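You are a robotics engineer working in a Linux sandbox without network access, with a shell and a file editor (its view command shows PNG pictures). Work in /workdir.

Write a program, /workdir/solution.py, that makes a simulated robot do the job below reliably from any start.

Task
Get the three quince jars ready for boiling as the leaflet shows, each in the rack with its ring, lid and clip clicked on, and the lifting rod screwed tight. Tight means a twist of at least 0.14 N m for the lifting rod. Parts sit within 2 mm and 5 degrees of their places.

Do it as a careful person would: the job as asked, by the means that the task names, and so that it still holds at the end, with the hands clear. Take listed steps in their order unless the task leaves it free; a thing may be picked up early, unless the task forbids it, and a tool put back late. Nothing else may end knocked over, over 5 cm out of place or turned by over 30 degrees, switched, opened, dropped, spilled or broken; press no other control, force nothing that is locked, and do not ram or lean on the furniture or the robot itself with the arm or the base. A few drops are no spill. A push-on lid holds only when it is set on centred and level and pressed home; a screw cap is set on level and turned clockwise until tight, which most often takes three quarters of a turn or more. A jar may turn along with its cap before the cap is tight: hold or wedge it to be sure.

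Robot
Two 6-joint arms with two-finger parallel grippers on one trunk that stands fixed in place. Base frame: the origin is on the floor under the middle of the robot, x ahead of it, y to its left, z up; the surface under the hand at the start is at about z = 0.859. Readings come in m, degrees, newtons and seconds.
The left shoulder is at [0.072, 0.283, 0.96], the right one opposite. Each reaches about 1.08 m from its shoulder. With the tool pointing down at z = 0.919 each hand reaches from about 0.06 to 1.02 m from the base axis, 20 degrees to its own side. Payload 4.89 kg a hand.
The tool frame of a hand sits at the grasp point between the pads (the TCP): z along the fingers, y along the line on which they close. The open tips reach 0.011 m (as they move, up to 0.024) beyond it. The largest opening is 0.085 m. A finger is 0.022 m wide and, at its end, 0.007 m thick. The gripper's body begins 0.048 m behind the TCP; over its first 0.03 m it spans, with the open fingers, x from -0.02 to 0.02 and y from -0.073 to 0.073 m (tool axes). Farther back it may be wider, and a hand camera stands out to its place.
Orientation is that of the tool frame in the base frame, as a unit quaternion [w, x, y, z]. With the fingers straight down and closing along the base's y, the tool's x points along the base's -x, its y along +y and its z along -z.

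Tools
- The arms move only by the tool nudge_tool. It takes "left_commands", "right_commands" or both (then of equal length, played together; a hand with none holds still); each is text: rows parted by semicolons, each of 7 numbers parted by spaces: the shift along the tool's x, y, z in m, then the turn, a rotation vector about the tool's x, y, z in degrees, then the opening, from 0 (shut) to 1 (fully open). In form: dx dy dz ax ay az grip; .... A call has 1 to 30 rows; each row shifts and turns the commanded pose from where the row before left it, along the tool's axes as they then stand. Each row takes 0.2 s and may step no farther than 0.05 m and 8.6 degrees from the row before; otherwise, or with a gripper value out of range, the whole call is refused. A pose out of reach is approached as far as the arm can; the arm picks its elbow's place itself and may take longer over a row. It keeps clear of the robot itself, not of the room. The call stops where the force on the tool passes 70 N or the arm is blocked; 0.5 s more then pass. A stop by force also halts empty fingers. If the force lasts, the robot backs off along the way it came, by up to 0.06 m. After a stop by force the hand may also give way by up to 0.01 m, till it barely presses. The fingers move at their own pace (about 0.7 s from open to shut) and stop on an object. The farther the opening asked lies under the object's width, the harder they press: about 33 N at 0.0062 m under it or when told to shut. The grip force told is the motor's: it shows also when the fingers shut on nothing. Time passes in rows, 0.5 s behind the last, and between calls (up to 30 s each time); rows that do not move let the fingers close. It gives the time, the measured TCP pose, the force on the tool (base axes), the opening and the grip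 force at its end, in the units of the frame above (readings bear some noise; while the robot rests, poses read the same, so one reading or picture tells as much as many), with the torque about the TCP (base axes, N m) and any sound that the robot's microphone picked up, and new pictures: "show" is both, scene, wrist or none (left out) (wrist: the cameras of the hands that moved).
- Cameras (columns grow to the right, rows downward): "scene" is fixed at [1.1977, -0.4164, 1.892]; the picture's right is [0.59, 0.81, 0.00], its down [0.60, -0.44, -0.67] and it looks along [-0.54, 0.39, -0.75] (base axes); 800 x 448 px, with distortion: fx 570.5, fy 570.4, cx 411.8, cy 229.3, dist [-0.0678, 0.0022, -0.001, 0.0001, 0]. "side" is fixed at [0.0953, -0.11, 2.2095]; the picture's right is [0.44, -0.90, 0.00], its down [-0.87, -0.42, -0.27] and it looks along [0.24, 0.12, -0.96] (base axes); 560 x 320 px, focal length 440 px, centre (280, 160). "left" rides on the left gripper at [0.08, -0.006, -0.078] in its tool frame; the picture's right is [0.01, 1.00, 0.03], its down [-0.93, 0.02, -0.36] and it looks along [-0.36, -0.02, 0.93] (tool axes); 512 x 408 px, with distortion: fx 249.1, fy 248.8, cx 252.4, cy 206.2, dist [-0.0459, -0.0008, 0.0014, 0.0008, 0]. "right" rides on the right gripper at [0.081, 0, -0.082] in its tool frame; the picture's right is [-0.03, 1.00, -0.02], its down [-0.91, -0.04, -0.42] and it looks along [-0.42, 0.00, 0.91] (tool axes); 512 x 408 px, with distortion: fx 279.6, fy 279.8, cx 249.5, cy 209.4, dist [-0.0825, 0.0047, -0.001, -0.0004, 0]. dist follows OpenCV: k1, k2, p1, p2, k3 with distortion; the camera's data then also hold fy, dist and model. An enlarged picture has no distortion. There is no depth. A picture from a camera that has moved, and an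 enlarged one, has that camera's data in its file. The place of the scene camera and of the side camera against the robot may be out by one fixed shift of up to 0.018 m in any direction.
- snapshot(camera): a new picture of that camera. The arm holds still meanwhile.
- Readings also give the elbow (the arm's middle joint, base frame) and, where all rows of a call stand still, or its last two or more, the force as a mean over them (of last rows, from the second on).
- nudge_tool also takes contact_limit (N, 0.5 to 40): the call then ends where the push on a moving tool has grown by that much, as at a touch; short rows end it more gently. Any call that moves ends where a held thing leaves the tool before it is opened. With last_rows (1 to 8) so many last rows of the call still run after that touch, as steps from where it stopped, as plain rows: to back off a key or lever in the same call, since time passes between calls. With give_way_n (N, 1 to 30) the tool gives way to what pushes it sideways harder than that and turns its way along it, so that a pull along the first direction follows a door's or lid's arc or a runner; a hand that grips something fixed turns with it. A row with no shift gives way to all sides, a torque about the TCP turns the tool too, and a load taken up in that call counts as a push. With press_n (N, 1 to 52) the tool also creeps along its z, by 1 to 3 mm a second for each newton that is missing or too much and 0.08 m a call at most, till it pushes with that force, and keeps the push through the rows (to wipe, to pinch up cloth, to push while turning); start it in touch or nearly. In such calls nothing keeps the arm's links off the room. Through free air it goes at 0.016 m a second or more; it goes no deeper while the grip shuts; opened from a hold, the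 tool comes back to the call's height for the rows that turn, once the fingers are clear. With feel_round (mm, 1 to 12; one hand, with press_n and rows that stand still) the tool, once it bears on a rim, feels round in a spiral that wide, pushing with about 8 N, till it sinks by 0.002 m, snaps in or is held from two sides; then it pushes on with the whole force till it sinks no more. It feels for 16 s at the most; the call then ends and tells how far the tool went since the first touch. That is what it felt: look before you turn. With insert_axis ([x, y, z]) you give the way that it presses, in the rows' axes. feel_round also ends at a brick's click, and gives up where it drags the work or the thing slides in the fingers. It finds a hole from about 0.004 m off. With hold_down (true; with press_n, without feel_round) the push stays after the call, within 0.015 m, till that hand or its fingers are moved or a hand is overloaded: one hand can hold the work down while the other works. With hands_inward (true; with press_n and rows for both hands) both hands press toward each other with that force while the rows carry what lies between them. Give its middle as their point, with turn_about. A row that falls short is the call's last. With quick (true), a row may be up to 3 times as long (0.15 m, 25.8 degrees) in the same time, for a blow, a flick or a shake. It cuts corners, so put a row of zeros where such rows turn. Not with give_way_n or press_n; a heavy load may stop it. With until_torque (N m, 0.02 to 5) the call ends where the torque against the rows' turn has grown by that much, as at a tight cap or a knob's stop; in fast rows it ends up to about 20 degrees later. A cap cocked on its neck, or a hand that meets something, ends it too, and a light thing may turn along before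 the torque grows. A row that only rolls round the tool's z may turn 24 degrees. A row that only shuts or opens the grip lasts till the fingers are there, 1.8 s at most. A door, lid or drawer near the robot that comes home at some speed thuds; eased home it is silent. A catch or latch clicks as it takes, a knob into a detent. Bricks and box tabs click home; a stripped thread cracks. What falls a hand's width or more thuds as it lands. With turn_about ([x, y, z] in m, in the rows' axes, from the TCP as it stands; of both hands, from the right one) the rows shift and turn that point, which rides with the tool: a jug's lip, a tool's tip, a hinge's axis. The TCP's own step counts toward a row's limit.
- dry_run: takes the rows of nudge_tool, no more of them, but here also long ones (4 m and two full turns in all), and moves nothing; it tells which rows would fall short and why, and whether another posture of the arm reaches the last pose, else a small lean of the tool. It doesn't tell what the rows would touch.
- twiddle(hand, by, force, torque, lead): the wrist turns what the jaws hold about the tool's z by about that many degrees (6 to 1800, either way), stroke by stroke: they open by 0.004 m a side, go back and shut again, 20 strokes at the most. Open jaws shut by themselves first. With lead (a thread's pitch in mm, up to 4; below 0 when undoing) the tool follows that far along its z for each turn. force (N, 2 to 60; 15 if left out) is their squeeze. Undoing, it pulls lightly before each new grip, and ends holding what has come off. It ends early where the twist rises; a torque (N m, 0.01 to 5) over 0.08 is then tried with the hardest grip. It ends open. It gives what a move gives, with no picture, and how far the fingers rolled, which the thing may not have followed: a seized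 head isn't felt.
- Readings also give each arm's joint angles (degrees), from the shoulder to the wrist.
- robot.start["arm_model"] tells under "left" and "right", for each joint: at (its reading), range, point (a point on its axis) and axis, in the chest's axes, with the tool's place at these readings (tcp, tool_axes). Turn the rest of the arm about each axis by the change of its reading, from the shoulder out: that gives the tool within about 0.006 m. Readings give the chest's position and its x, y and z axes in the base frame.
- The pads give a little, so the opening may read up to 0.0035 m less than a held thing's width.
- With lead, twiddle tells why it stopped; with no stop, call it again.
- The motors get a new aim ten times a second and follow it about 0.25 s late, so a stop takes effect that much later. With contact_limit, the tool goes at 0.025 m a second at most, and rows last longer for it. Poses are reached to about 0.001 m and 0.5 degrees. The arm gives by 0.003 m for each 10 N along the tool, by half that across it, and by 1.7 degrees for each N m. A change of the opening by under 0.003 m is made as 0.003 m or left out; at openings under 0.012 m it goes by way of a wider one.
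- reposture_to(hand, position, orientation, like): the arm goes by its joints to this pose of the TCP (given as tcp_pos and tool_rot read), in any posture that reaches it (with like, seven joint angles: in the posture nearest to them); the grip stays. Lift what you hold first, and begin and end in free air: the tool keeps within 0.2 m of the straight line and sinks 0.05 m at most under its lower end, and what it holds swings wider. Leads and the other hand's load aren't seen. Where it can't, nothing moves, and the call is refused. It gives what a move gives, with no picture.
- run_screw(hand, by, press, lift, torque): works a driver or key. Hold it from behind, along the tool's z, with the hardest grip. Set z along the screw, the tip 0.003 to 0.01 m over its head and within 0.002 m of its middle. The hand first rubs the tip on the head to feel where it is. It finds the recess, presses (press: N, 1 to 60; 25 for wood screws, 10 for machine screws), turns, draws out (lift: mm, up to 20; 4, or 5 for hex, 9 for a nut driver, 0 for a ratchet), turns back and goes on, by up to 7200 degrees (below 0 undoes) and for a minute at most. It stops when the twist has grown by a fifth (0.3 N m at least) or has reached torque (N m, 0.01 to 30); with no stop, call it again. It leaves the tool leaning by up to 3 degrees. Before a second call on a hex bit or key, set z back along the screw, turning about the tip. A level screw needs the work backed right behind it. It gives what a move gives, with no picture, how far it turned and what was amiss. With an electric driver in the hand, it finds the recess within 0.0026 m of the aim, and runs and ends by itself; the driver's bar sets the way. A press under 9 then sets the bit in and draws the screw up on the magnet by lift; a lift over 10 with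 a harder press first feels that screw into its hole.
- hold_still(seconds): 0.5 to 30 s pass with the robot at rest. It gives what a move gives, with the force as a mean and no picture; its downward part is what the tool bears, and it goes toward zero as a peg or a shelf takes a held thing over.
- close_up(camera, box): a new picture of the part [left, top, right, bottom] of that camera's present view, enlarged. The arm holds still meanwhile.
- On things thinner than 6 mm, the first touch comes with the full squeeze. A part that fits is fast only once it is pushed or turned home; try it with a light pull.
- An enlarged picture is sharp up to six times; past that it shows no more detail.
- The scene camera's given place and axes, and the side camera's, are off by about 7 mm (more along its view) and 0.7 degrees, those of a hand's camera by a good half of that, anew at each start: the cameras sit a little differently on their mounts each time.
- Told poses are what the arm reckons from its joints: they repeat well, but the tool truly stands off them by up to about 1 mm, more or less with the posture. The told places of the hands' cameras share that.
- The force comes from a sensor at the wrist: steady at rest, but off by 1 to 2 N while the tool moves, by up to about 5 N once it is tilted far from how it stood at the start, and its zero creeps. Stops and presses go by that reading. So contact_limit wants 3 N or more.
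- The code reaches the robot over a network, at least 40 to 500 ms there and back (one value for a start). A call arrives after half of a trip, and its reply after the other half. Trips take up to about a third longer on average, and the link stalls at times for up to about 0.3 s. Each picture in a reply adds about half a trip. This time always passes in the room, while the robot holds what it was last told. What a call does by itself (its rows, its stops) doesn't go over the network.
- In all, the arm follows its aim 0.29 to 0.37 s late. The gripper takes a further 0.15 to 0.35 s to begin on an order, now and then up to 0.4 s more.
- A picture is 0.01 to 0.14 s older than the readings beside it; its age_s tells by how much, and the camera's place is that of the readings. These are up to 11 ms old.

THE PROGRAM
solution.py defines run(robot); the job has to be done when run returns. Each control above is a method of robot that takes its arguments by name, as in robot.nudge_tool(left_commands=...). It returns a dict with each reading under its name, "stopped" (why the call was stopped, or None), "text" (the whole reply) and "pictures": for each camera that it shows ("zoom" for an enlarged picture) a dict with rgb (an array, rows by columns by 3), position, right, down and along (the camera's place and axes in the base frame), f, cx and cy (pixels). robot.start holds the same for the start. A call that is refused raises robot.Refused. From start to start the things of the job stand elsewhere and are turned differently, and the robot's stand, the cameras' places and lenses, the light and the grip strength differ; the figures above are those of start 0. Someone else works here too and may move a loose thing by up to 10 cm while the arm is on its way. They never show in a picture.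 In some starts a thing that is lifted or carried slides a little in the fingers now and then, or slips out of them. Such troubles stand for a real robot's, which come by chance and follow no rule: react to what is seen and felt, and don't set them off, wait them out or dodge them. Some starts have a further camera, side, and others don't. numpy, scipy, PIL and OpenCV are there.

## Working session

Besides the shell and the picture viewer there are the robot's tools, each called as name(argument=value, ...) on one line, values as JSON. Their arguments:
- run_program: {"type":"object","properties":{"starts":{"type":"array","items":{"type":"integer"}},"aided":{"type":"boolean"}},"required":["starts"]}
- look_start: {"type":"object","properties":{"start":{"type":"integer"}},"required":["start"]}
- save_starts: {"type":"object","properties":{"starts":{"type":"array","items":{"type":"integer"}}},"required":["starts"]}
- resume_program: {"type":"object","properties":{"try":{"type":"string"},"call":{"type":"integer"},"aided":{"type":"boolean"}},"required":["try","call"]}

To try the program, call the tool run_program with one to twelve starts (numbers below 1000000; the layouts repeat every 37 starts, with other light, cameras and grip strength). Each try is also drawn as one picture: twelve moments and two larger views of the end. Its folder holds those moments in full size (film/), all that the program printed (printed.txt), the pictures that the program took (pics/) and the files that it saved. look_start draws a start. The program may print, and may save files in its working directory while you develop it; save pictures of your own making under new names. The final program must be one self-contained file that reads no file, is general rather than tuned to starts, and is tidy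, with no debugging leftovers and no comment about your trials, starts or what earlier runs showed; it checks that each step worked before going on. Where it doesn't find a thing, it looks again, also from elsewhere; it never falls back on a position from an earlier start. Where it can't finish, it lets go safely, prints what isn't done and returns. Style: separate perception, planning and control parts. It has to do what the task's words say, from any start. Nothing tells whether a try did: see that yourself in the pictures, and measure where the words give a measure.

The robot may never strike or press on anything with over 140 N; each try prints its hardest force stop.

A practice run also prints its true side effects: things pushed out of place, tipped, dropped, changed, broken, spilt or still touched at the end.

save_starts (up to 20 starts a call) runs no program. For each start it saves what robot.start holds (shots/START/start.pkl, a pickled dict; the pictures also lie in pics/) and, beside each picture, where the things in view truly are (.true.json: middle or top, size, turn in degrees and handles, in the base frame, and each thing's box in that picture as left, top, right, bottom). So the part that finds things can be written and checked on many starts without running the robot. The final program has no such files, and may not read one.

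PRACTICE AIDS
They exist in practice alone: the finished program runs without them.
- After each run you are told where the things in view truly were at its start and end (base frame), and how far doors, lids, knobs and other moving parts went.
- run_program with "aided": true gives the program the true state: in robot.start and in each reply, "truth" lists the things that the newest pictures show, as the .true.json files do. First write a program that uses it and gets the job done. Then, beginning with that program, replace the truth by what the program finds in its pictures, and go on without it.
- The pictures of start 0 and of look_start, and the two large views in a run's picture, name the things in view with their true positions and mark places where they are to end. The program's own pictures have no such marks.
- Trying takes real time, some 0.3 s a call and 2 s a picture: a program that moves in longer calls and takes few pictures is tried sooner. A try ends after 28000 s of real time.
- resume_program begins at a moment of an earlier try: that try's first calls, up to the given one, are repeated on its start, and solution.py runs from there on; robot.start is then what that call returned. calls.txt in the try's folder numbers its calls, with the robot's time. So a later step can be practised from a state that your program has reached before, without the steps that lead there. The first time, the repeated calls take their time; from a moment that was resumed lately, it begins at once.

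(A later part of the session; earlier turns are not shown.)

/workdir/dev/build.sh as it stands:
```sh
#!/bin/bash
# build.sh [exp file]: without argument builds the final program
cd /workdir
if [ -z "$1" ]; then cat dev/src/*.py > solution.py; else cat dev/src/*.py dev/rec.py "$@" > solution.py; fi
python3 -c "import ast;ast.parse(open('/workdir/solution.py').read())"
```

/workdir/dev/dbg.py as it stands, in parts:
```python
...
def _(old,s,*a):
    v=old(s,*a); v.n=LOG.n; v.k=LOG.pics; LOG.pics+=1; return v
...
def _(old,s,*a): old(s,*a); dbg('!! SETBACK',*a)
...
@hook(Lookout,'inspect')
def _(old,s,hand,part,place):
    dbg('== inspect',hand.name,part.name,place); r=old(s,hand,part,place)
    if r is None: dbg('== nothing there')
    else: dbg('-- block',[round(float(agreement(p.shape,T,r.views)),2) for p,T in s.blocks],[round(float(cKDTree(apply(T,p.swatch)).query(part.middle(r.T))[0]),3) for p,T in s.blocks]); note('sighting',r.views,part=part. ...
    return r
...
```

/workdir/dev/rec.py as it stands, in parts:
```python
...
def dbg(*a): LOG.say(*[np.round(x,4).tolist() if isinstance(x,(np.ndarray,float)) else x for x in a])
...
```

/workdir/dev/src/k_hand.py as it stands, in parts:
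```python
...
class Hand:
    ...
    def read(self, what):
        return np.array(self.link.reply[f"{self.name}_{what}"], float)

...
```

```bash
cd /workdir && python3 - <<'E'
s=open('dev/dbg.py').read()
s=s.replace("def _(old,s,hand,part,place):\n    dbg('== inspect',hand.name,part.name,place); r=old(s,hand,part,place)","def _(old,s,hand,part,place,*a):\n    dbg('== inspect',hand.name,part.name,place,*a); r=old(s,hand,part,place,*a)")
open('dev/dbg.py','w').write(s)
E
grep -n "place,\*a" dev/dbg.py; dev/build.sh dev/dbg.py; cat dev/resume.json
```

```text
35:def _(old,s,hand,part,place,*a):
36:    dbg('== inspect',hand.name,part.name,place,*a); r=old(s,hand,part,place,*a)
[["054_start135", 839, 1388.4]]
```

```bash
cd /workdir && cat dev/src/m_lookout.py
```

```text
# ======================================================================================
# Control: taking the cameras where they are needed
# ======================================================================================

@dataclass
class Sighting:
    """A loose part as a hand has seen it from near by."""

    hand: Hand
    part: Part
    T: np.ndarray
    views: list
    obstacles: np.ndarray


class Lookout:
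    """Looks for things and keeps what it has found: the rack, the parts that are `fitted` to it
    (as part, seat and pose in the rack's frame), and `leads` to the places of loose parts."""

    def __init__(self, hands, planner):
        self.hands, self.planner = hands, planner
        self.rack = None
        self.fitted = []
        self.volumes = []
        self.blocks = []
        self.leads = {}
        self.vacated = []

    def fitted_cloud(self, leave_out=None):
        """Points of the parts on all seats but one."""
        clouds = [apply(self.rack.T @ T, part.shape.cloud)
                  for part, seat, T in self.fitted if seat != leave_out]
        return np.vstack([np.empty((0, 3)), *clouds])

    @staticmethod
    def tour(hand, poses, point=None, radius=None):
        """Pictures from those of the poses that the hand can get to."""
        views = []
        for T in poses:
            with suppress(NoWay):
                hand.travel(T, FULL_OPENING)
                views.append(hand.look(point, radius))
        return views

    def scan_room(self):
        """Finds what stands so tall that the hands have to go round it."""
        for hand in self.hands:
            hand.move(pose(hand.aim[:3, :3], [*hand.aim[:2, 3], PARKING_HEIGHT]))
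            hand.park()
        points = []
        for hand in self.hands:
            for pitch, y in ((48, 0.16), (0, 0.1), (0, 0.38)):
                views = []
                for dx, dy, dz in ((0.025, 0, 0.05), (0, 0, 0), (0, 0.06, 0)):
                    place = [0.52 + dx, hand.side * (y + dy), PARKING_HEIGHT + dz]
                    hand.travel(pose(rot(EY, -pitch) @ DOWN, place))
                    views.append(hand.look())
                points.append(stereo_points(views[1], views[::2], 0.18, 1.0))
                self.planner.note_tall(np.vstack(points))
            hand.park()

    def search_rack(self, hand):
        """The rack, as first seen from one of several places high over the table."""
        z = self.rack.centre[2] if self.rack else NOMINAL_TABLE + PLATE_HEIGHT
        hand.other.park()
        for height, y, x in itertools.product((0.32, 0.25), (0.05, 0.17, -0.07), (0.58, 0.48, 0.68)):
            over = pose(DOWN, [x, y, z + height])
            for view in self.tour(hand, self.planner.vantage(hand, [over], np.array([x, y, z]))):
                rack = spot_rack(view, z, self.rack.filled if self.rack else ())
                if rack and self.rack:
                    rack = refit_rack(view, rack, self.rack)
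                if rack:
                    return rack
        raise Setback("the rack is not to be seen")

    def calibrate(self, hand):
        """Measures the rack, and how the hand's camera sits, from views all round."""
        centre = (self.rack or self.search_rack(hand)).centre
        hand.other.park()
        hand.fix, views = np.eye(4), []
        for yaw, bank, pitch, x, y, distance in (
                (0, 0, 0, 0.04, 0.09, 0.31), (0, -25, 0, 0.03, 0, 0.29), (-85, 0, 0, 0, -0.05, 0.29),
                (0, 0, 0, 0.04, -0.09, 0.31), (0, 0, -20, 0.03, 0, 0.3), (85, 0, 0, 0, 0.05, 0.29),
                (0, 0, 0, 0.05, 0, 0.23)):
            R = rot(EX, hand.side * bank) @ rot(EY, pitch) @ rot(EZ, hand.side * yaw) @ DOWN
            T = hand.viewpoint(centre + [x, hand.side * y, 0], R, distance)
            views += self.tour(hand, self.planner.vantage(hand, [T], centre), centre, 0.1)
        result = calibrate(views, centre[2])
        if result is None:
            self.rack = None
            raise Setback("the rack could not be measured")
        self.rack, hand.fix = result
        self.planner.table = self.rack.table

    def survey(self, wide=False):
        """Takes pictures of the table on both sides of the rack."""
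        self.volumes, self.leads, self.vacated = [], {}, []
        rows = np.arange(-0.25, 0.3, 0.13) if wide else np.array([-0.11, 0.03, 0.17])
        columns = np.arange(0.0, 0.62, 0.06) if wide else np.arange(0.05, 0.5, 0.06)
        for hand in self.hands[::-1]:
            hand.other.park()
            views = []
            for i, x in enumerate(rows):
                for j, y in enumerate(columns[::(-1) ** i]):
                    point = self.rack.centre + [x + 0.025 * (-1) ** j, hand.side * y, 0]
                    over = self.planner.vantage(hand, [pose(DOWN, point + EZ * 0.2)], point)
                    views += self.tour(hand, over)
            spread = np.array([(rows[0] - 0.13, columns[0] - 0.06), (rows[-1] + 0.13, columns[-1] + 0.08)])
            corners = self.rack.centre[:2] + spread * [1, hand.side]
            self.volumes.append(EdgeVolume(views, corners.min(0), corners.max(0), self.planner.table))
        plain = block(self.rack.scale)
        self.blocks = [(plain, T) for volume in self.volumes
                       for quality, T in volume.find(plain, 12, 0.025, [])[:1] if quality > 1.1]

    def taken(self, part):
        return [part.middle(self.rack.T @ T) for other, _, T in self.fitted if other is part]

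    def strike_off(self, part, place):
        """Drops the leads to this place."""
        self.leads[part] = [lead for lead in self.leads.get(part, []) if norm(lead - place) > 0.02]

    def follow_up(self, part, place, first=True):
        """Notes a place at which to look for such a part."""
        self.strike_off(part, place)
        self.leads[part].insert(0 if first else len(self.leads[part]), place)

    def leads_to(self, part):
        """The places at which to look for such a part, the likeliest first."""
        if part not in self.leads:
            found = [entry for volume in self.volumes
                     for entry in volume.find(part, 30, 0.025, self.taken(part))]
            self.leads[part] = []
            for quality, T in sorted(found, key=lambda entry: entry[0]):
                if quality > 0.6 and all(norm((part.middle(T) - p)[:2]) > 0.015 for p in self.vacated):
                    self.follow_up(part, part.middle(T))
            del self.leads[part][5:]
        return self.leads[part]

    def locate(self, part):
        """Finds a loose part: by the leads, then by a new survey, then by a wider one. These later
        rounds allow for some of the part being hidden."""
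        for wide, showing in ((None, 1.0), (False, 0.88), (True, 0.84)):
            if wide is not None:
                self.survey(wide)
            while self.leads_to(part):
                place = self.leads[part][0]
                self.follow_up(part, place, first=False)
                nearer = min(self.hands, key=lambda hand: norm(hand.arm.base - place))
                sighting = self.inspect(nearer, part, place, showing)
                self.strike_off(part, place)
                if sighting:
                    return sighting
        raise Impasse(f"no loose {part.name} is to be seen")

    def pin_down(self, part):
        """If the part stands on end, its exact shape replaces the tall points seen on it."""
        if any(lead[2] > self.planner.table + 0.06 for lead in self.leads_to(part)[:1]):
            T = self.locate(part).T
            self.follow_up(part, part.middle(T))
            self.planner.note_tall(np.vstack([self.planner.tall, apply(T, part.shape.cloud)]))

    def inspect(self, hand, part, place, showing=1.0):
        """Looks closely for such a part near the place, with at least this share of it `showing`;
        returns a Sighting or None."""
        table = self.planner.table
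        hand.other.park()
        poses = [pose(DOWN, [place[0] + x, place[1] + y, table + 0.185])
                 for x, y in ((0.015, -0.05), (0.07, 0), (0.015, 0.05))]
        place = np.array([*place[:2], min(place[2], table + 0.05)])
        views = self.tour(hand, self.planner.vantage(hand, poses, place), place, 0.11)
        if len(views) < 3:
            return None
        volume = EdgeVolume(views, place[:2] - 0.08, place[:2] + 0.08, table)
        groups = volume.guesses(part, place, self.taken(part))
        sightings = (self.examine(hand, part, group, views, showing) for group in groups)
        return next(filter(None, sightings), None)

    def examine(self, hand, part, guesses, overhead, showing):
        """Adds views from two sides to those from overhead, and tests the guessed poses on all."""
        views, middle = list(overhead), part.middle(guesses[0])
        obstacles = surroundings(overhead, part, guesses[0], self.planner.table, self.rack.scale)
        for side in (1, -1):
            headings = [side * towards for towards in (115, 135, 95, 155, 75)]
            aside = self.planner.side_view(hand, middle, headings, 48, 0.24, obstacles)
            views += self.tour(hand, aside, middle, part.radius + 0.015)
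        fits = [best_fit(part.shape, turned_to_tab(part, T, views), views) for T in guesses]
        score, T = max(fits, key=lambda fit: fit[0])
        if not self.convincing(part, score / showing, T, views):
            return None
        self.planner.forget_tall(apply(T, part.shape.cloud))
        obstacles = surroundings(overhead, part, T, self.planner.table, self.rack.scale)
        tops = [apply(P, plain.swatch) for plain, P in self.blocks
                if agreement(plain.shape, P, views) > plain.likeness]
        return Sighting(hand, part, T, views, np.vstack([obstacles, *tops, self.fitted_cloud()]))

    def convincing(self, part, score, T, views):
        """Whether this is a loose part, and not just a likeness in what stands in the rack."""
        middle = part.middle(inverse(self.rack.T) @ T)
        over_seat = middle[2] - part.seat - part.shape.middle[2]
        inside = any(norm((middle - P[:3, 3])[:2]) < 0.02 and over_seat < (5 if other is part else -2) * MM
                     for other, _, P in self.fitted)
        return (score > part.likeness and colour_match(part, T, views) > 0.3
                and tab_shows(part, T, views) and not inside)

    def confirm(self, sighting):
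        """Makes sure that the part still lies under the fingers."""
        hand, part, T = sighting.hand, sighting.part, sighting.T
        view = hand.look(part.middle(T), part.radius + 0.01)
        seen = fit_outline(part.shape, T, [view], 2 * MM, np.eye(6)[:2])
        if agreement(part.shape, seen, [view]) < 0.3 or apart(seen, T, part.shape.cloud) > 3 * MM:
            raise Astray(part, part.middle(T), "is no longer where it was")
        return seen

    def measure_offered(self, giver, grip):
        """Measures the load as the hand sees it that is about to take it over."""
        def screened(P):
            fingers = giver.tool, gripper_boxes(giver.width)
            return hidden((P @ taker.mount)[:3, 3], [fingers], apply(T, load.part.shape.cloud)).mean() > 0.3

        taker, load = giver.other, giver.load
        T = giver.tool @ load.T
        ball = load.part.middle(T), load.part.radius + 0.02
        ready, views = backed(T @ grip.T, 0.075), []
        for side in (1, -1):
            poses = [turned(backed(ready, 0.03) @ pose(rot(EZ, roll)), rot(EZ, side * swing), ball[0])
                     for swing in (50, 35, 20) for roll in (0, -90, 90)]
            poses = sorted((P for P in poses if self.planner.free(taker, P)), key=screened)
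            views += self.tour(taker, poses[:1], *ball)
        taker.travel(ready, FULL_OPENING)
        views.append(taker.look(*ball))
        change = self.measure_load(giver, [*views, giver.look(*ball)])
        if not load.part.shape.round:
            load.T = inverse(giver.tool) @ best_fit(load.part.shape, giver.tool @ load.T, views)[1]
        return change

    def measure_load(self, hand, views):
        """Brings the load's pose up to date; returns by how much it has changed."""
        load, before = hand.load, hand.load.T
        score, T = fit_held(load.part.shape, hand.tool @ load.T, hand.tool, views)
        if score < 0.3:
            hand.grip(0)
            raise Setback(f"the {load.part.name} can't be made out in the hand")
        load.T = inverse(hand.tool) @ T
        return apart(before, load.T, load.part.shape.cloud)

    def watch(self, hand, part, T, seat):
        """Views of a part at the rack, from its hand and, across the fingers, from the other one.
        That one looks from a second side if the part is hard to see or has given trouble."""
        def pictures(viewer):
            return viewer.look(self.rack.centre, 0.11), viewer.look(middle, part.radius + 0.02)

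        watcher, middle = hand.other, part.middle(T)
        across = heading(hand.aim[:3, 1])
        headings = sorted(watcher.side * np.arange(40, 161, 10),
                          key=lambda a: max(abs(wrap(a - across, 180)), 20) + abs(abs(a) - 100) / 3)
        pairs = [pictures(hand)]
        doubtful = len(seen_outline(part.shape, T, pairs[0][1])[0]) < 25 or hand.load and hand.load.setbacks
        for _ in range(2 if doubtful else 1):
            for aside in self.planner.side_view(watcher, middle, headings, 55, 0.34, self.fitted_cloud(seat)):
                if apart(aside, watcher.aim, circle(0.1)) > 0.03:
                    watcher.travel(aside, FULL_OPENING)
                pairs.append(pictures(watcher))
                headings = [a for a in headings if abs(wrap(a - heading(pairs[-1][1].eye - middle))) > 35]
        if len(pairs) < 2:
            raise Setback(f"the {watcher.name} hand can't get a view of the rack")
        return self.set_right(*zip(*pairs), seat)

    def set_right(self, overviews, views, seat):
        """The views of a seat, each set right by the holes in its overview of the rack. The rack
        is followed if it has moved."""
        spotted = [spot_rack(view, self.rack.centre[2], self.rack.filled) for view in overviews]
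        guess = next(filter(None, spotted), self.rack)
        fits = [refit_rack(view, own or guess, self.rack) for view, own in zip(overviews, spotted)]
        rack = next(filter(None, fits), None)
        others = [*filter(None, fits)] if any(spotted) else [self.rack]
        limit = (7 if any(spotted) else 2.5) * MM
        if rack is None or any(apart(rack.T, other.T, SEATS) > limit for other in others):
            raise RackMoved("the rack is no longer where it was")
        self.rack = rack
        jars = np.array([[SEATS[other] - [0.025, 0.025, 0], SEATS[other] + [0.025, 0.025, 0.075]]
                         for other in rack.filled if other != seat]) * rack.scale
        for view, fit in zip(views, fits):
            view.blockers.append((rack.T, jars))
            if fit:
                view.T = rack.T @ inverse(fit.T) @ view.T
        return views
```

```bash
cd /workdir && cat dev/src/n_job.py
```

```text
# ======================================================================================
# Control: the job
# ======================================================================================

STUD = 3
THREAD_PITCH = 1.25 * MM
SNUG = 0.1
TIGHT = 0.26
TIGHT_ENOUGH = 0.19


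class Job:
    """The steps of the leaflet. Seats 0 to 2 are the rack's collars; the rod goes on the STUD."""

    TRIES = 12
    DETOUR = 5

    def __init__(self, robot):
        self.link, self.planner = Link(robot), Planner()
        left, right = self.hands = [Hand(self.link, self.planner, name) for name in ("left", "right")]
        left.other, right.other = right, left
        self.lookout = Lookout(self.hands, self.planner)
        self.to_do = [kind for kind in (jar, ring, lid, clip) for _ in SEATS] + [rod]
        self.seats = []
        self.cleared = []
        self.misses = []
        self.misfits = 0
        self.unchecked = None

    def work(self):
        self.attempt(self.lookout.scan_room)
        for hand in self.hands:
            self.attempt(self.lookout.calibrate, hand)
        rack = self.lookout.rack
        parts = {kind: kind(rack.scale) for kind in set(self.to_do)}
        self.attempt(self.lookout.survey)
        self.attempt(self.lookout.pin_down, parts[rod])
        reaches = [norm(apply(rack.T, SEATS) - hand.arm.base) for hand in self.hands]
        self.seats = list(np.argsort(-np.max(reaches, 0)))
        seats = itertools.cycle(self.seats)
        while self.to_do:
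            kind = self.to_do[0]
            self.misfits = 0
            self.attempt(self.install, parts[kind], STUD if kind is rod else next(seats))
            del self.to_do[0]

    def attempt(self, step, *arguments):
        """Does a step, and after a setback gets clear and tries it again."""
        setback = None
        for _ in range(self.TRIES):
            try:
                for hand in self.hands:
                    hand.withdraw()
                if isinstance(setback, RackMoved):
                    free = min(self.hands, key=lambda hand: bool(hand.load))
                    self.lookout.rack = self.lookout.search_rack(free)
                return step(*arguments)
            except Impasse:
                raise
            except Setback as latest:
                setback = latest
                print(f"Trying again: {setback}.")
            if isinstance(setback, Astray):
                self.lookout.follow_up(setback.part, setback.place, first=not isinstance(setback, Awkward))
            if self.holder:
                self.holder.load.setbacks += 1
        raise Setback("too many tries have failed")

    @property
    def holder(self):
        return next((hand for hand in self.hands if hand.load), None)

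    def finish(self):
        """Puts down what is still held and takes the hands away."""
        for hand in sorted(self.hands, key=lambda hand: hand.load is not None):
            try:
                if hand.load:
                    self.put_down(hand)
                hand.withdraw()
                hand.park()
            except (Setback, self.link.robot.Refused) as setback:
                print(f"While clearing away: {setback}.")

    def install(self, part, seat):
        if self.holder and self.holder.load.setbacks > 1:
            raise Astray(part, self.put_down(self.holder), "needs a new grip")
        if not self.unchecked:
            hand = self.pass_on(self.holder or self.pick(self.lookout.locate(part), seat), seat)
            source, place = hand.load.source, self.line_up(hand, seat)
            {"clip": self.click_on, "rod": self.screw_on}.get(part.name, self.set_on)(hand, place)
            if norm((part.middle(source) - self.lookout.rack.centre)[:2]) > 0.15:
                self.cleared.append((part, source))
            self.unchecked = hand, inverse(self.lookout.rack.T) @ place
            hand.withdraw()
        self.check_seated(part, seat)

    def pick(self, sighting, seat):
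        """Lifts the part that is to go on this seat; returns the hand that holds it."""
        def later_cost(grip):
            load = Load(part, grip, inverse(grip.T), grip.width, T)
            if grip.placing:
                return min(self.plan_placing(hand, load, seat)[0], self.DETOUR)
            return 1 if self.planner.takeovers(load, True) else 2 * self.DETOUR

        def here(tips):
            return norm(tips.mean(0) - part.middle(T)) < part.radius + 0.03

        hand, part, T = sighting.hand, sighting.part, sighting.T
        self.lookout.follow_up(part, part.middle(T), first=False)
        misses = [*filter(here, self.misses)]
        grip, goal, opening = self.planner.grip(hand, part, T, sighting.obstacles, misses, later_cost)
        hand.travel(self.planner.raised(hand, backed(goal, 0.04), -goal[:3, 2]), opening)
        if not hand.feel(backed(goal, 0.04)):
            T = self.lookout.confirm(sighting)
        self.take(hand, part, T, grip, T @ inverse(sighting.T) @ goal, T)
        self.misses = [*itertools.filterfalse(here, self.misses)]
        self.lookout.strike_off(part, part.middle(T))
        self.lookout.vacated.append(part.middle(T))
        hand.withdraw()
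        return hand

    def take(self, hand, part, T, grip, goal, source):
        """Goes in along the fingers and shuts them. A thin part is taken with the tips down on
        what it lies on."""
        opening = hand.opening
        touched = hand.feel(backed(goal, 0.012))
        if not touched:
            hand.settle(backed(goal, 0.012))
            left = apply(inverse(hand.tool), goal[:3, 3])[2]
            touched = (hand.feel(backed(hand.aim, -left - 5 * MM), 0.6 * MM, 3) if part.thin
                       else hand.feel(backed(hand.aim, -left), 2 * MM))
        tips = box_cloud(gripper_boxes(opening)[:2])
        tips = apply(hand.tool, tips[tips[:, 2] > tips[:, 2].max() - MM])
        reached = apply(inverse(hand.tool), goal[:3, 3])[2] < 5 * MM
        if reached:
            if touched and not part.thin:
                hand.move(backed(hand.aim, tip_reach(grip.width) - tip_reach(opening) + MM))
            width = hand.grip(0)
            if 0.95 * grip.width - MM < width < grip.width + 3 * MM:
                hand.load = Load(part, grip, inverse(hand.tool) @ T, width, source)
                return
            hand.grip(opening)
        self.misses.append(tips)
        hand.move(backed(hand.aim, 0.04), step=0.01)
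        raise Awkward(part, part.middle(T), "was missed" if reached else "could not be reached")

    def pass_on(self, hand, seat):
        """Gets the load into a grip in which it can be fitted, in a hand that reaches the seat;
        returns that hand."""
        if not hand.load.grip.placing and not self.planner.takeovers(hand.load, True):
            raise Awkward(hand.load.part, self.put_down(hand, back=False), "has to be taken another way")
        fitter = hand if hand.load.grip.placing else hand.other
        own, other = (self.plan_placing(one, hand.load, seat)[0] for one in (fitter, fitter.other))
        if other + self.DETOUR < own:
            fitter = fitter.other
        while hand is not fitter or not hand.load.grip.placing:
            if not hand.load.grip.placing:
                hand = self.hand_over(hand, placing=seat != STUD or hand.other is fitter)
            elif seat == STUD:
                hand = self.hand_over(hand, placing=False)
            else:
                hand = self.relay(hand, seat)
        return hand

    def relay(self, giver, seat):
        """Passes the load to the other hand by way of the nearest seat, which is filled last."""
        part = giver.load.part
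        place = self.line_up(giver, self.seats[-1])
        self.set_on(giver, place)
        self.lookout.follow_up(part, part.middle(place))
        giver.withdraw()
        sighting = self.lookout.inspect(giver.other, part, part.middle(place))
        if sighting is None:
            raise Astray(part, part.middle(place), "has not stayed where it was set down")
        return self.pick(sighting, seat)

    def hand_over(self, giver, placing):
        """Passes the load to the other hand, which is returned."""
        taker, load = giver.other, giver.load
        for _ in range(3):
            taker.park()
            meeting, grip = self.planner.handover(giver, placing, self.lookout.rack)
            giver.travel(meeting)
            if self.lookout.measure_offered(giver, grip) < 6 * MM:
                break
        T = giver.tool @ load.T
        goal = T @ grip.T
        taker.move(backed(goal, 0.05), opening=grip.width + 2 * grip.gaps[0])
        taker.grip(taker.opening)
        self.take(taker, load.part, T, grip, goal, load.source)
        giver.release()
        giver.move(backed(giver.aim, 0.08), step=0.015)
        return taker

    def put_down(self, hand, back=True):
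        """Sets the load down where there is room in reach, if possible just as an earlier such
        part has lain or else, if it may go `back`, as this one has; returns that place."""
        load, part, planner = hand.load, hand.load.part, self.planner
        own, seat = (part, load.source), (part, self.seat_pose(part, self.seats[-1]))
        sources = sorted(self.cleared + [own] * back, key=lambda entry: entry[0] is not part)
        goals = []
        for other, T in (*sources, seat, own):
            if other is part:
                goals.append(T @ inverse(load.T))
            goals.append(pose(DOWN, other.middle(T) - part.middle(pose(DOWN) @ load.T)))
        hand.other.park()
        for goal in goals:
            above = planner.raised(hand, goal)
            if (goal[2, 2] < -0.6 and hand.arm.reaches(goal) and hand.arm.reaches(above)
                    and planner.room(hand, goal) > 0):
                hand.travel(above)
                hand.feel(shifted(above, -EZ * (planner.TRAVEL_HEIGHT + 2 * MM)))
                hand.release()
                hand.withdraw()
                place = part.middle(goal @ load.T)
                self.cleared = [(kind, T) for kind, T in self.cleared if norm(kind.middle(T) - place) > 0.03]
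                return place
        raise NoWay(f"there is no place to put the {part.name} down")

    def seat_pose(self, part, seat):
        """Where the part belongs: on the stud, in a collar, or on the jar that stands there."""
        rack = self.lookout.rack
        place = np.zeros(3) if seat == STUD else SEATS[seat] * rack.scale
        place = next((T[:3, 3] for _, other, T in self.lookout.fitted if other == seat), place)
        return rack.T @ pose(p=[*place[:2], part.seat])

    def plan_placing(self, hand, load, seat):
        place = self.seat_pose(load.part, seat)
        return self.planner.placing(hand, load, place, self.lookout.fitted_cloud(seat))

    def line_up(self, hand, seat):
        """Brings the load close over its seat, by sight; returns the pose that it is to end in."""
        load, part, lookout = hand.load, hand.load.part, self.lookout

        def goal():
            return self.seat_pose(part, seat) @ turn @ inverse(load.T)

        def measure():
            before = goal()
            lookout.measure_load(hand, lookout.watch(hand, part, hand.tool @ load.T, seat))
            return apart(before @ load.T, goal() @ load.T, part.shape.cloud)

        for _ in range(3):
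            hand.other.park()
            turn = self.plan_placing(hand, load, seat)[1]
            if turn is None:
                raise Setback(f"there is no room to fit the {part.name}")
            hand.travel(self.planner.raised(hand, goal()))
            if measure() < 0.01:
                break
        for _ in range(4):
            entry = shifted(goal(), EZ * (part.entry + 4 * MM))
            hand.move(shifted(entry, EZ * max(hand.aim[2, 3] - entry[2, 3], 0)))
            if hand.feel(entry):
                raise Setback(f"something is in the way of the {part.name}")
            if measure() < 3.5 * MM:
                entry = shifted(goal(), EZ * (part.entry + 2 * MM))
                hand.move(entry)
                hand.settle(entry)
                return goal() @ load.T
        raise Setback(f"the {part.name} does not keep still in the fingers")

    def lower(self, hand, place, beyond, step=1.5 * MM):
        """Goes straight down till it touches; returns how high the load has stayed over its place."""
        def height():
            return (hand.tool @ load.T)[2, 3] - place[2, 3]

        load = hand.load
        hand.move(shifted(hand.aim, -EZ * (height() + beyond)), step=step, contact_limit=4)
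        return height()

    def set_on(self, hand, place):
        part = hand.load.part
        if self.lower(hand, place, (0.5 if part.name == "ring" else 3) * MM) > 3 * MM:
            raise Setback(f"the {part.name} does not go down on its seat")
        hand.release()

    def click_on(self, hand, place):
        """Presses the clip home as it is held, and failing that with the tips of the shut fingers."""
        part, self.link.clicked = hand.load.part, False
        if self.lower(hand, place, 2 * MM) > 6 * MM:
            raise Setback("the clip does not go down over the lid")
        hand.press_till_click()
        hand.release()
        if not self.link.clicked:
            hand.move(backed(hand.aim, 0.025))
            hand.grip(0)
            hand.feel(backed(hand.aim, -0.025), MM)
            if not hand.press_till_click():
                raise Astray(part, part.middle(place), "does not click on")

    def screw_on(self, hand, place):
        """Starts the thread with the rod still held, tries it with a light pull, takes a new grip
        right over the stud and turns till the twist rises."""
        load, stud = hand.load, place[:3, 3]
        height = self.lower(hand, place, -2 * MM, MM)
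        if not 3 * MM < height < 12 * MM:
            raise Setback("the rod does not come to stand on the stud")
        hand.move(*(shifted(turned(hand.aim, rot(-EZ, turn), stud), -EZ * THREAD_PITCH * turn / 360)
                    for turn in np.arange(0, hand.arm.roll(hand.aim) + 165, 8)))
        if not hand.feel(shifted(hand.aim, EZ * 5 * MM), 0.5 * MM, 3):
            raise Setback("the rod's thread has not caught")
        hand.release()
        hand.move(pose(axes(-EZ, x=hand.aim[:3, 0]), stud + EZ * (load.grip.T[2, 3] + height)))
        hand.settle(hand.aim)
        for _ in range(6):
            snug = hand.twiddle(by=1080, lead=THREAD_PITCH / MM, torque=SNUG)
            if snug and hand.tighten(TIGHT) > TIGHT_ENOUGH:
                return
        raise Impasse("the rod does not get tight")

    def check_seated(self, part, seat):
        """Looks whether the part that was let go has stayed in its place, more closely if that
        is in doubt, and notes it as fitted. Clips and the rod have shown it by click and twist."""
        lookout, (hand, place) = self.lookout, self.unchecked
        filled = tuple({other for _, other, _ in lookout.fitted})
        if part.name not in ("clip", "rod"):
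            lookout.rack.filled = tuple({*filled, seat})
            hand.grip(FULL_OPENING)
            views = lookout.watch(hand, part, lookout.rack.T @ place, seat)
            T, slew = lookout.rack.T @ place, 4.5 * (1 + self.misfits)
            if seated(part, T, views, slew):
                place = inverse(lookout.rack.T) @ fit_outline(part.shape, T, views, 2 * MM, np.eye(6)[:2])
            else:
                sighting = lookout.inspect(hand, part, part.middle(T))
                if not (sighting and in_place(part, sighting.T, T, slew)):
                    self.unchecked, lookout.rack.filled = None, filled
                    self.misfits += 1
                    raise Astray(part, part.middle(T), "does not sit right")
        self.unchecked = None
        lookout.fitted.append((part, seat, place))


def run(robot):
    cv2.setNumThreads(1)
    job = Job(robot)
    try:
        job.work()
    except (Setback, robot.Refused) as setback:
        print(f"Giving up: {setback}.")
    finally:
        job.finish()
    if job.to_do:
        print("Not fitted:", ", ".join(kind.__name__ for kind in job.to_do))
    else:
        print("All three jars are closed in the rack, and the lifting rod is tight.")
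```

resume_program(try="054_start135", call=839, aided=true)

```text
start 135: the program ran to its end; ended at 1979 s after 245 calls; force stops 0; side effects: none; picture: runs/059_start135/film.png
truly, at the start (base frame, m): bottling rack middle [0.702, -0.051, 0.878], turned 169.0 degrees; bottling jar middle [0.537, 0.079, 0.889], turned 161.0 degrees; rubber ring middle [0.727, -0.203, 0.885], turned -178.0 degrees; glass lid middle [0.552, -0.229, 0.882], turned 144.0 degrees; bottling jar middle [0.785, 0.344, 0.909], turned 67.0 degrees; rubber ring middle [0.731, -0.291, 0.885], turned -1.0 degrees; glass lid middle [0.523, -0.339, 0.882], turned -9.0 degrees; bottling jar middle [0.702, 0.341, 0.909], turned 130.0 degrees; rubber ring middle [0.732, -0.377, 0.885], turned -26.0 degrees; glass lid middle [0.616, -0.36, 0.882], turned 42.0 degrees; spring clip middle [0.85, 0.202, 0.881], turned -151.0 degrees; spring clip middle [0.62, 0.17, 0.881], turned -95.0 degrees; spring clip middle [0.702, 0.256, 0.881], turned -169.0 degrees; lifting rod middle [0.711, 0.043, 0.876], turned 4.0 degrees; bottling rack right board middle [0.663, -0.287, 0.874], turned -91.0 degrees; hazelnut cup middle [0.831, -0.519, 0.901], turned -124.0 degrees
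truly, at the end (base frame, m): bottling rack middle [0.702, -0.051, 0.878], turned 169.0 degrees; bottling jar middle [0.663, -0.017, 0.905], turned -119.0 degrees; rubber ring middle [0.691, -0.109, 0.933], turned -101.0 degrees; glass lid middle [0.752, -0.034, 0.941], turned 163.0 degrees; bottling jar middle [0.752, -0.034, 0.905], turned 72.0 degrees; rubber ring middle [0.75, -0.04, 0.933], turned -101.0 degrees; glass lid middle [0.692, -0.103, 0.941], turned -4.0 degrees; bottling jar middle [0.692, -0.103, 0.905], turned 134.0 degrees; rubber ring middle [0.662, -0.023, 0.933], turned -102.0 degrees; glass lid middle [0.663, -0.017, 0.941], turned 68.0 degrees; spring clip middle [0.752, -0.034, 0.94], turned -11.0 degrees; spring clip middle [0.663, -0.017, 0.94], turned 169.0 degrees; spring clip middle [0.692, -0.103, 0.94], turned -11.0 degrees; lifting rod middle [0.702, -0.051, 0.951], turned -178.0 degrees; bottling rack right board middle [0.662, -0.288, 0.874], turned -91.0 degrees
All three jars are closed in the rack, and the lifting rod is tight.
```

```bash
cd /workdir; grep -E "^(==|!!)|== |!! " runs/059_start135/log.txt | cut -c1-220 | head -50
```

```text
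== clip 2 call 4 cpu 1
== inspect left clip [0.643, 0.143, 0.9] 1.0
== seen clip score 0.25 [0.0, 0.71, 0.05, 0.16, 0.04] col 1.00 at [0.711, 0.129, 0.985] tilt 32 yaw -8 ERR [-41.5, 163.2, 45.2] true tilt 0 yaw -11
== seen clip score 0.28 [0.25, 0.5, 0.42, 0.08, 0.09] col 1.00 at [0.643, 0.107, 0.879] tilt 151 yaw -179 ERR [27.7, 113.2, 6.1] true tilt 102 yaw 60
== seen clip score 0.26 [0.62, 0.12, 0.3, 0.1, 0.13] col 1.00 at [0.597, 0.137, 0.901] tilt 118 yaw 81 ERR [-17.9, 142.6, 28.0] true tilt 102 yaw 60
== nothing there
== inspect right clip [0.6161, -0.0062, 0.8745] 0.88
== seen clip score 0.79 [0.58, 0.53, 0.56, 0.76, 0.78] col 1.00 at [0.616, -0.006, 0.874] tilt 102 yaw -120 ERR [0.7, -0.3, 0.6] true tilt 102 yaw 60
== grip cost 1.0 placing False w 59 open 75 lean 12 roll -58 room 10.6
== confirm [0.4, -0.7, 0.0]
== handover [0.7026, -0.2512, 1.0273] [0.0, 0.7075, -0.7067] True
== held score 0.81 [0.74, 0.71, 0.76, 0.74] d [0.2, 0.7, -0.5] [0.7, -0.7, 0.6] at [0.703, -0.239, 1.019] tilt 46 yaw -180 ERR [-0.2, -0.4, 0.2] true tilt 46 yaw 0
== held score 0.80 [0.69, 0.79] d [-0.1, 0.1, 0.8] [-0.9, 0.0, 0.2] at [0.664, -0.017, 1.008] tilt 1 yaw -11 ERR [0.6, 0.4, 0.1] true tilt 1 yaw 169
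== held score 0.81 [0.73, 0.76] d [-0.1, 0.3, -0.2] [-0.1, -0.0, -0.0] at [0.663, -0.017, 0.975] tilt 0 yaw -11 ERR [0.4, 0.3, 0.1] true tilt 0 yaw 169
== lowered, high by 1.7
== rod 3 call 178 cpu 33
== inspect left rod [0.7099, 0.0427, 0.8773] 1.0
== seen rod score 0.50 [0.55, 0.57, 0.38, 0.61, 0.18] col 1.00 at [0.71, 0.042, 0.875] tilt 87 yaw 7 ERR [-0.5, 0.3, -1.1] true tilt 86 yaw 4
== grip cost 2.3 placing False w 9 open 25 lean 15 roll 19 room 17.9
== confirm [1.0, 0.2, 0.0]
== handover [0.7024, 0.149, 1.0805] [0.0, -0.7066, -0.7076] True
== held score 0.50 [0.28, 0.54, 0.16, 0.52] d [-0.0, -0.7, -1.8] [0.0, -1.0, 0.6] at [0.703, 0.141, 1.059] tilt 44 yaw -70 ERR [-0.4, 0.9, 0.5] true tilt 45 yaw -72
== held score 0.74 [0.66, 0.72] d [-3.2, 0.8, 0.5] [-0.1, -1.3, -0.0] at [0.705, -0.048, 1.057] tilt 1 yaw 34 ERR [0.3, -0.5, -0.3] true tilt 1 yaw 31
== held score 0.59 [0.49, 0.61] d [-0.4, -0.2, -0.4] [-0.3, -0.4, -0.0] at [0.703, -0.051, 0.967] tilt 0 yaw 34 ERR [0.9, 0.4, 0.4] true tilt 0 yaw 31
== lowered, high by 7.0
```

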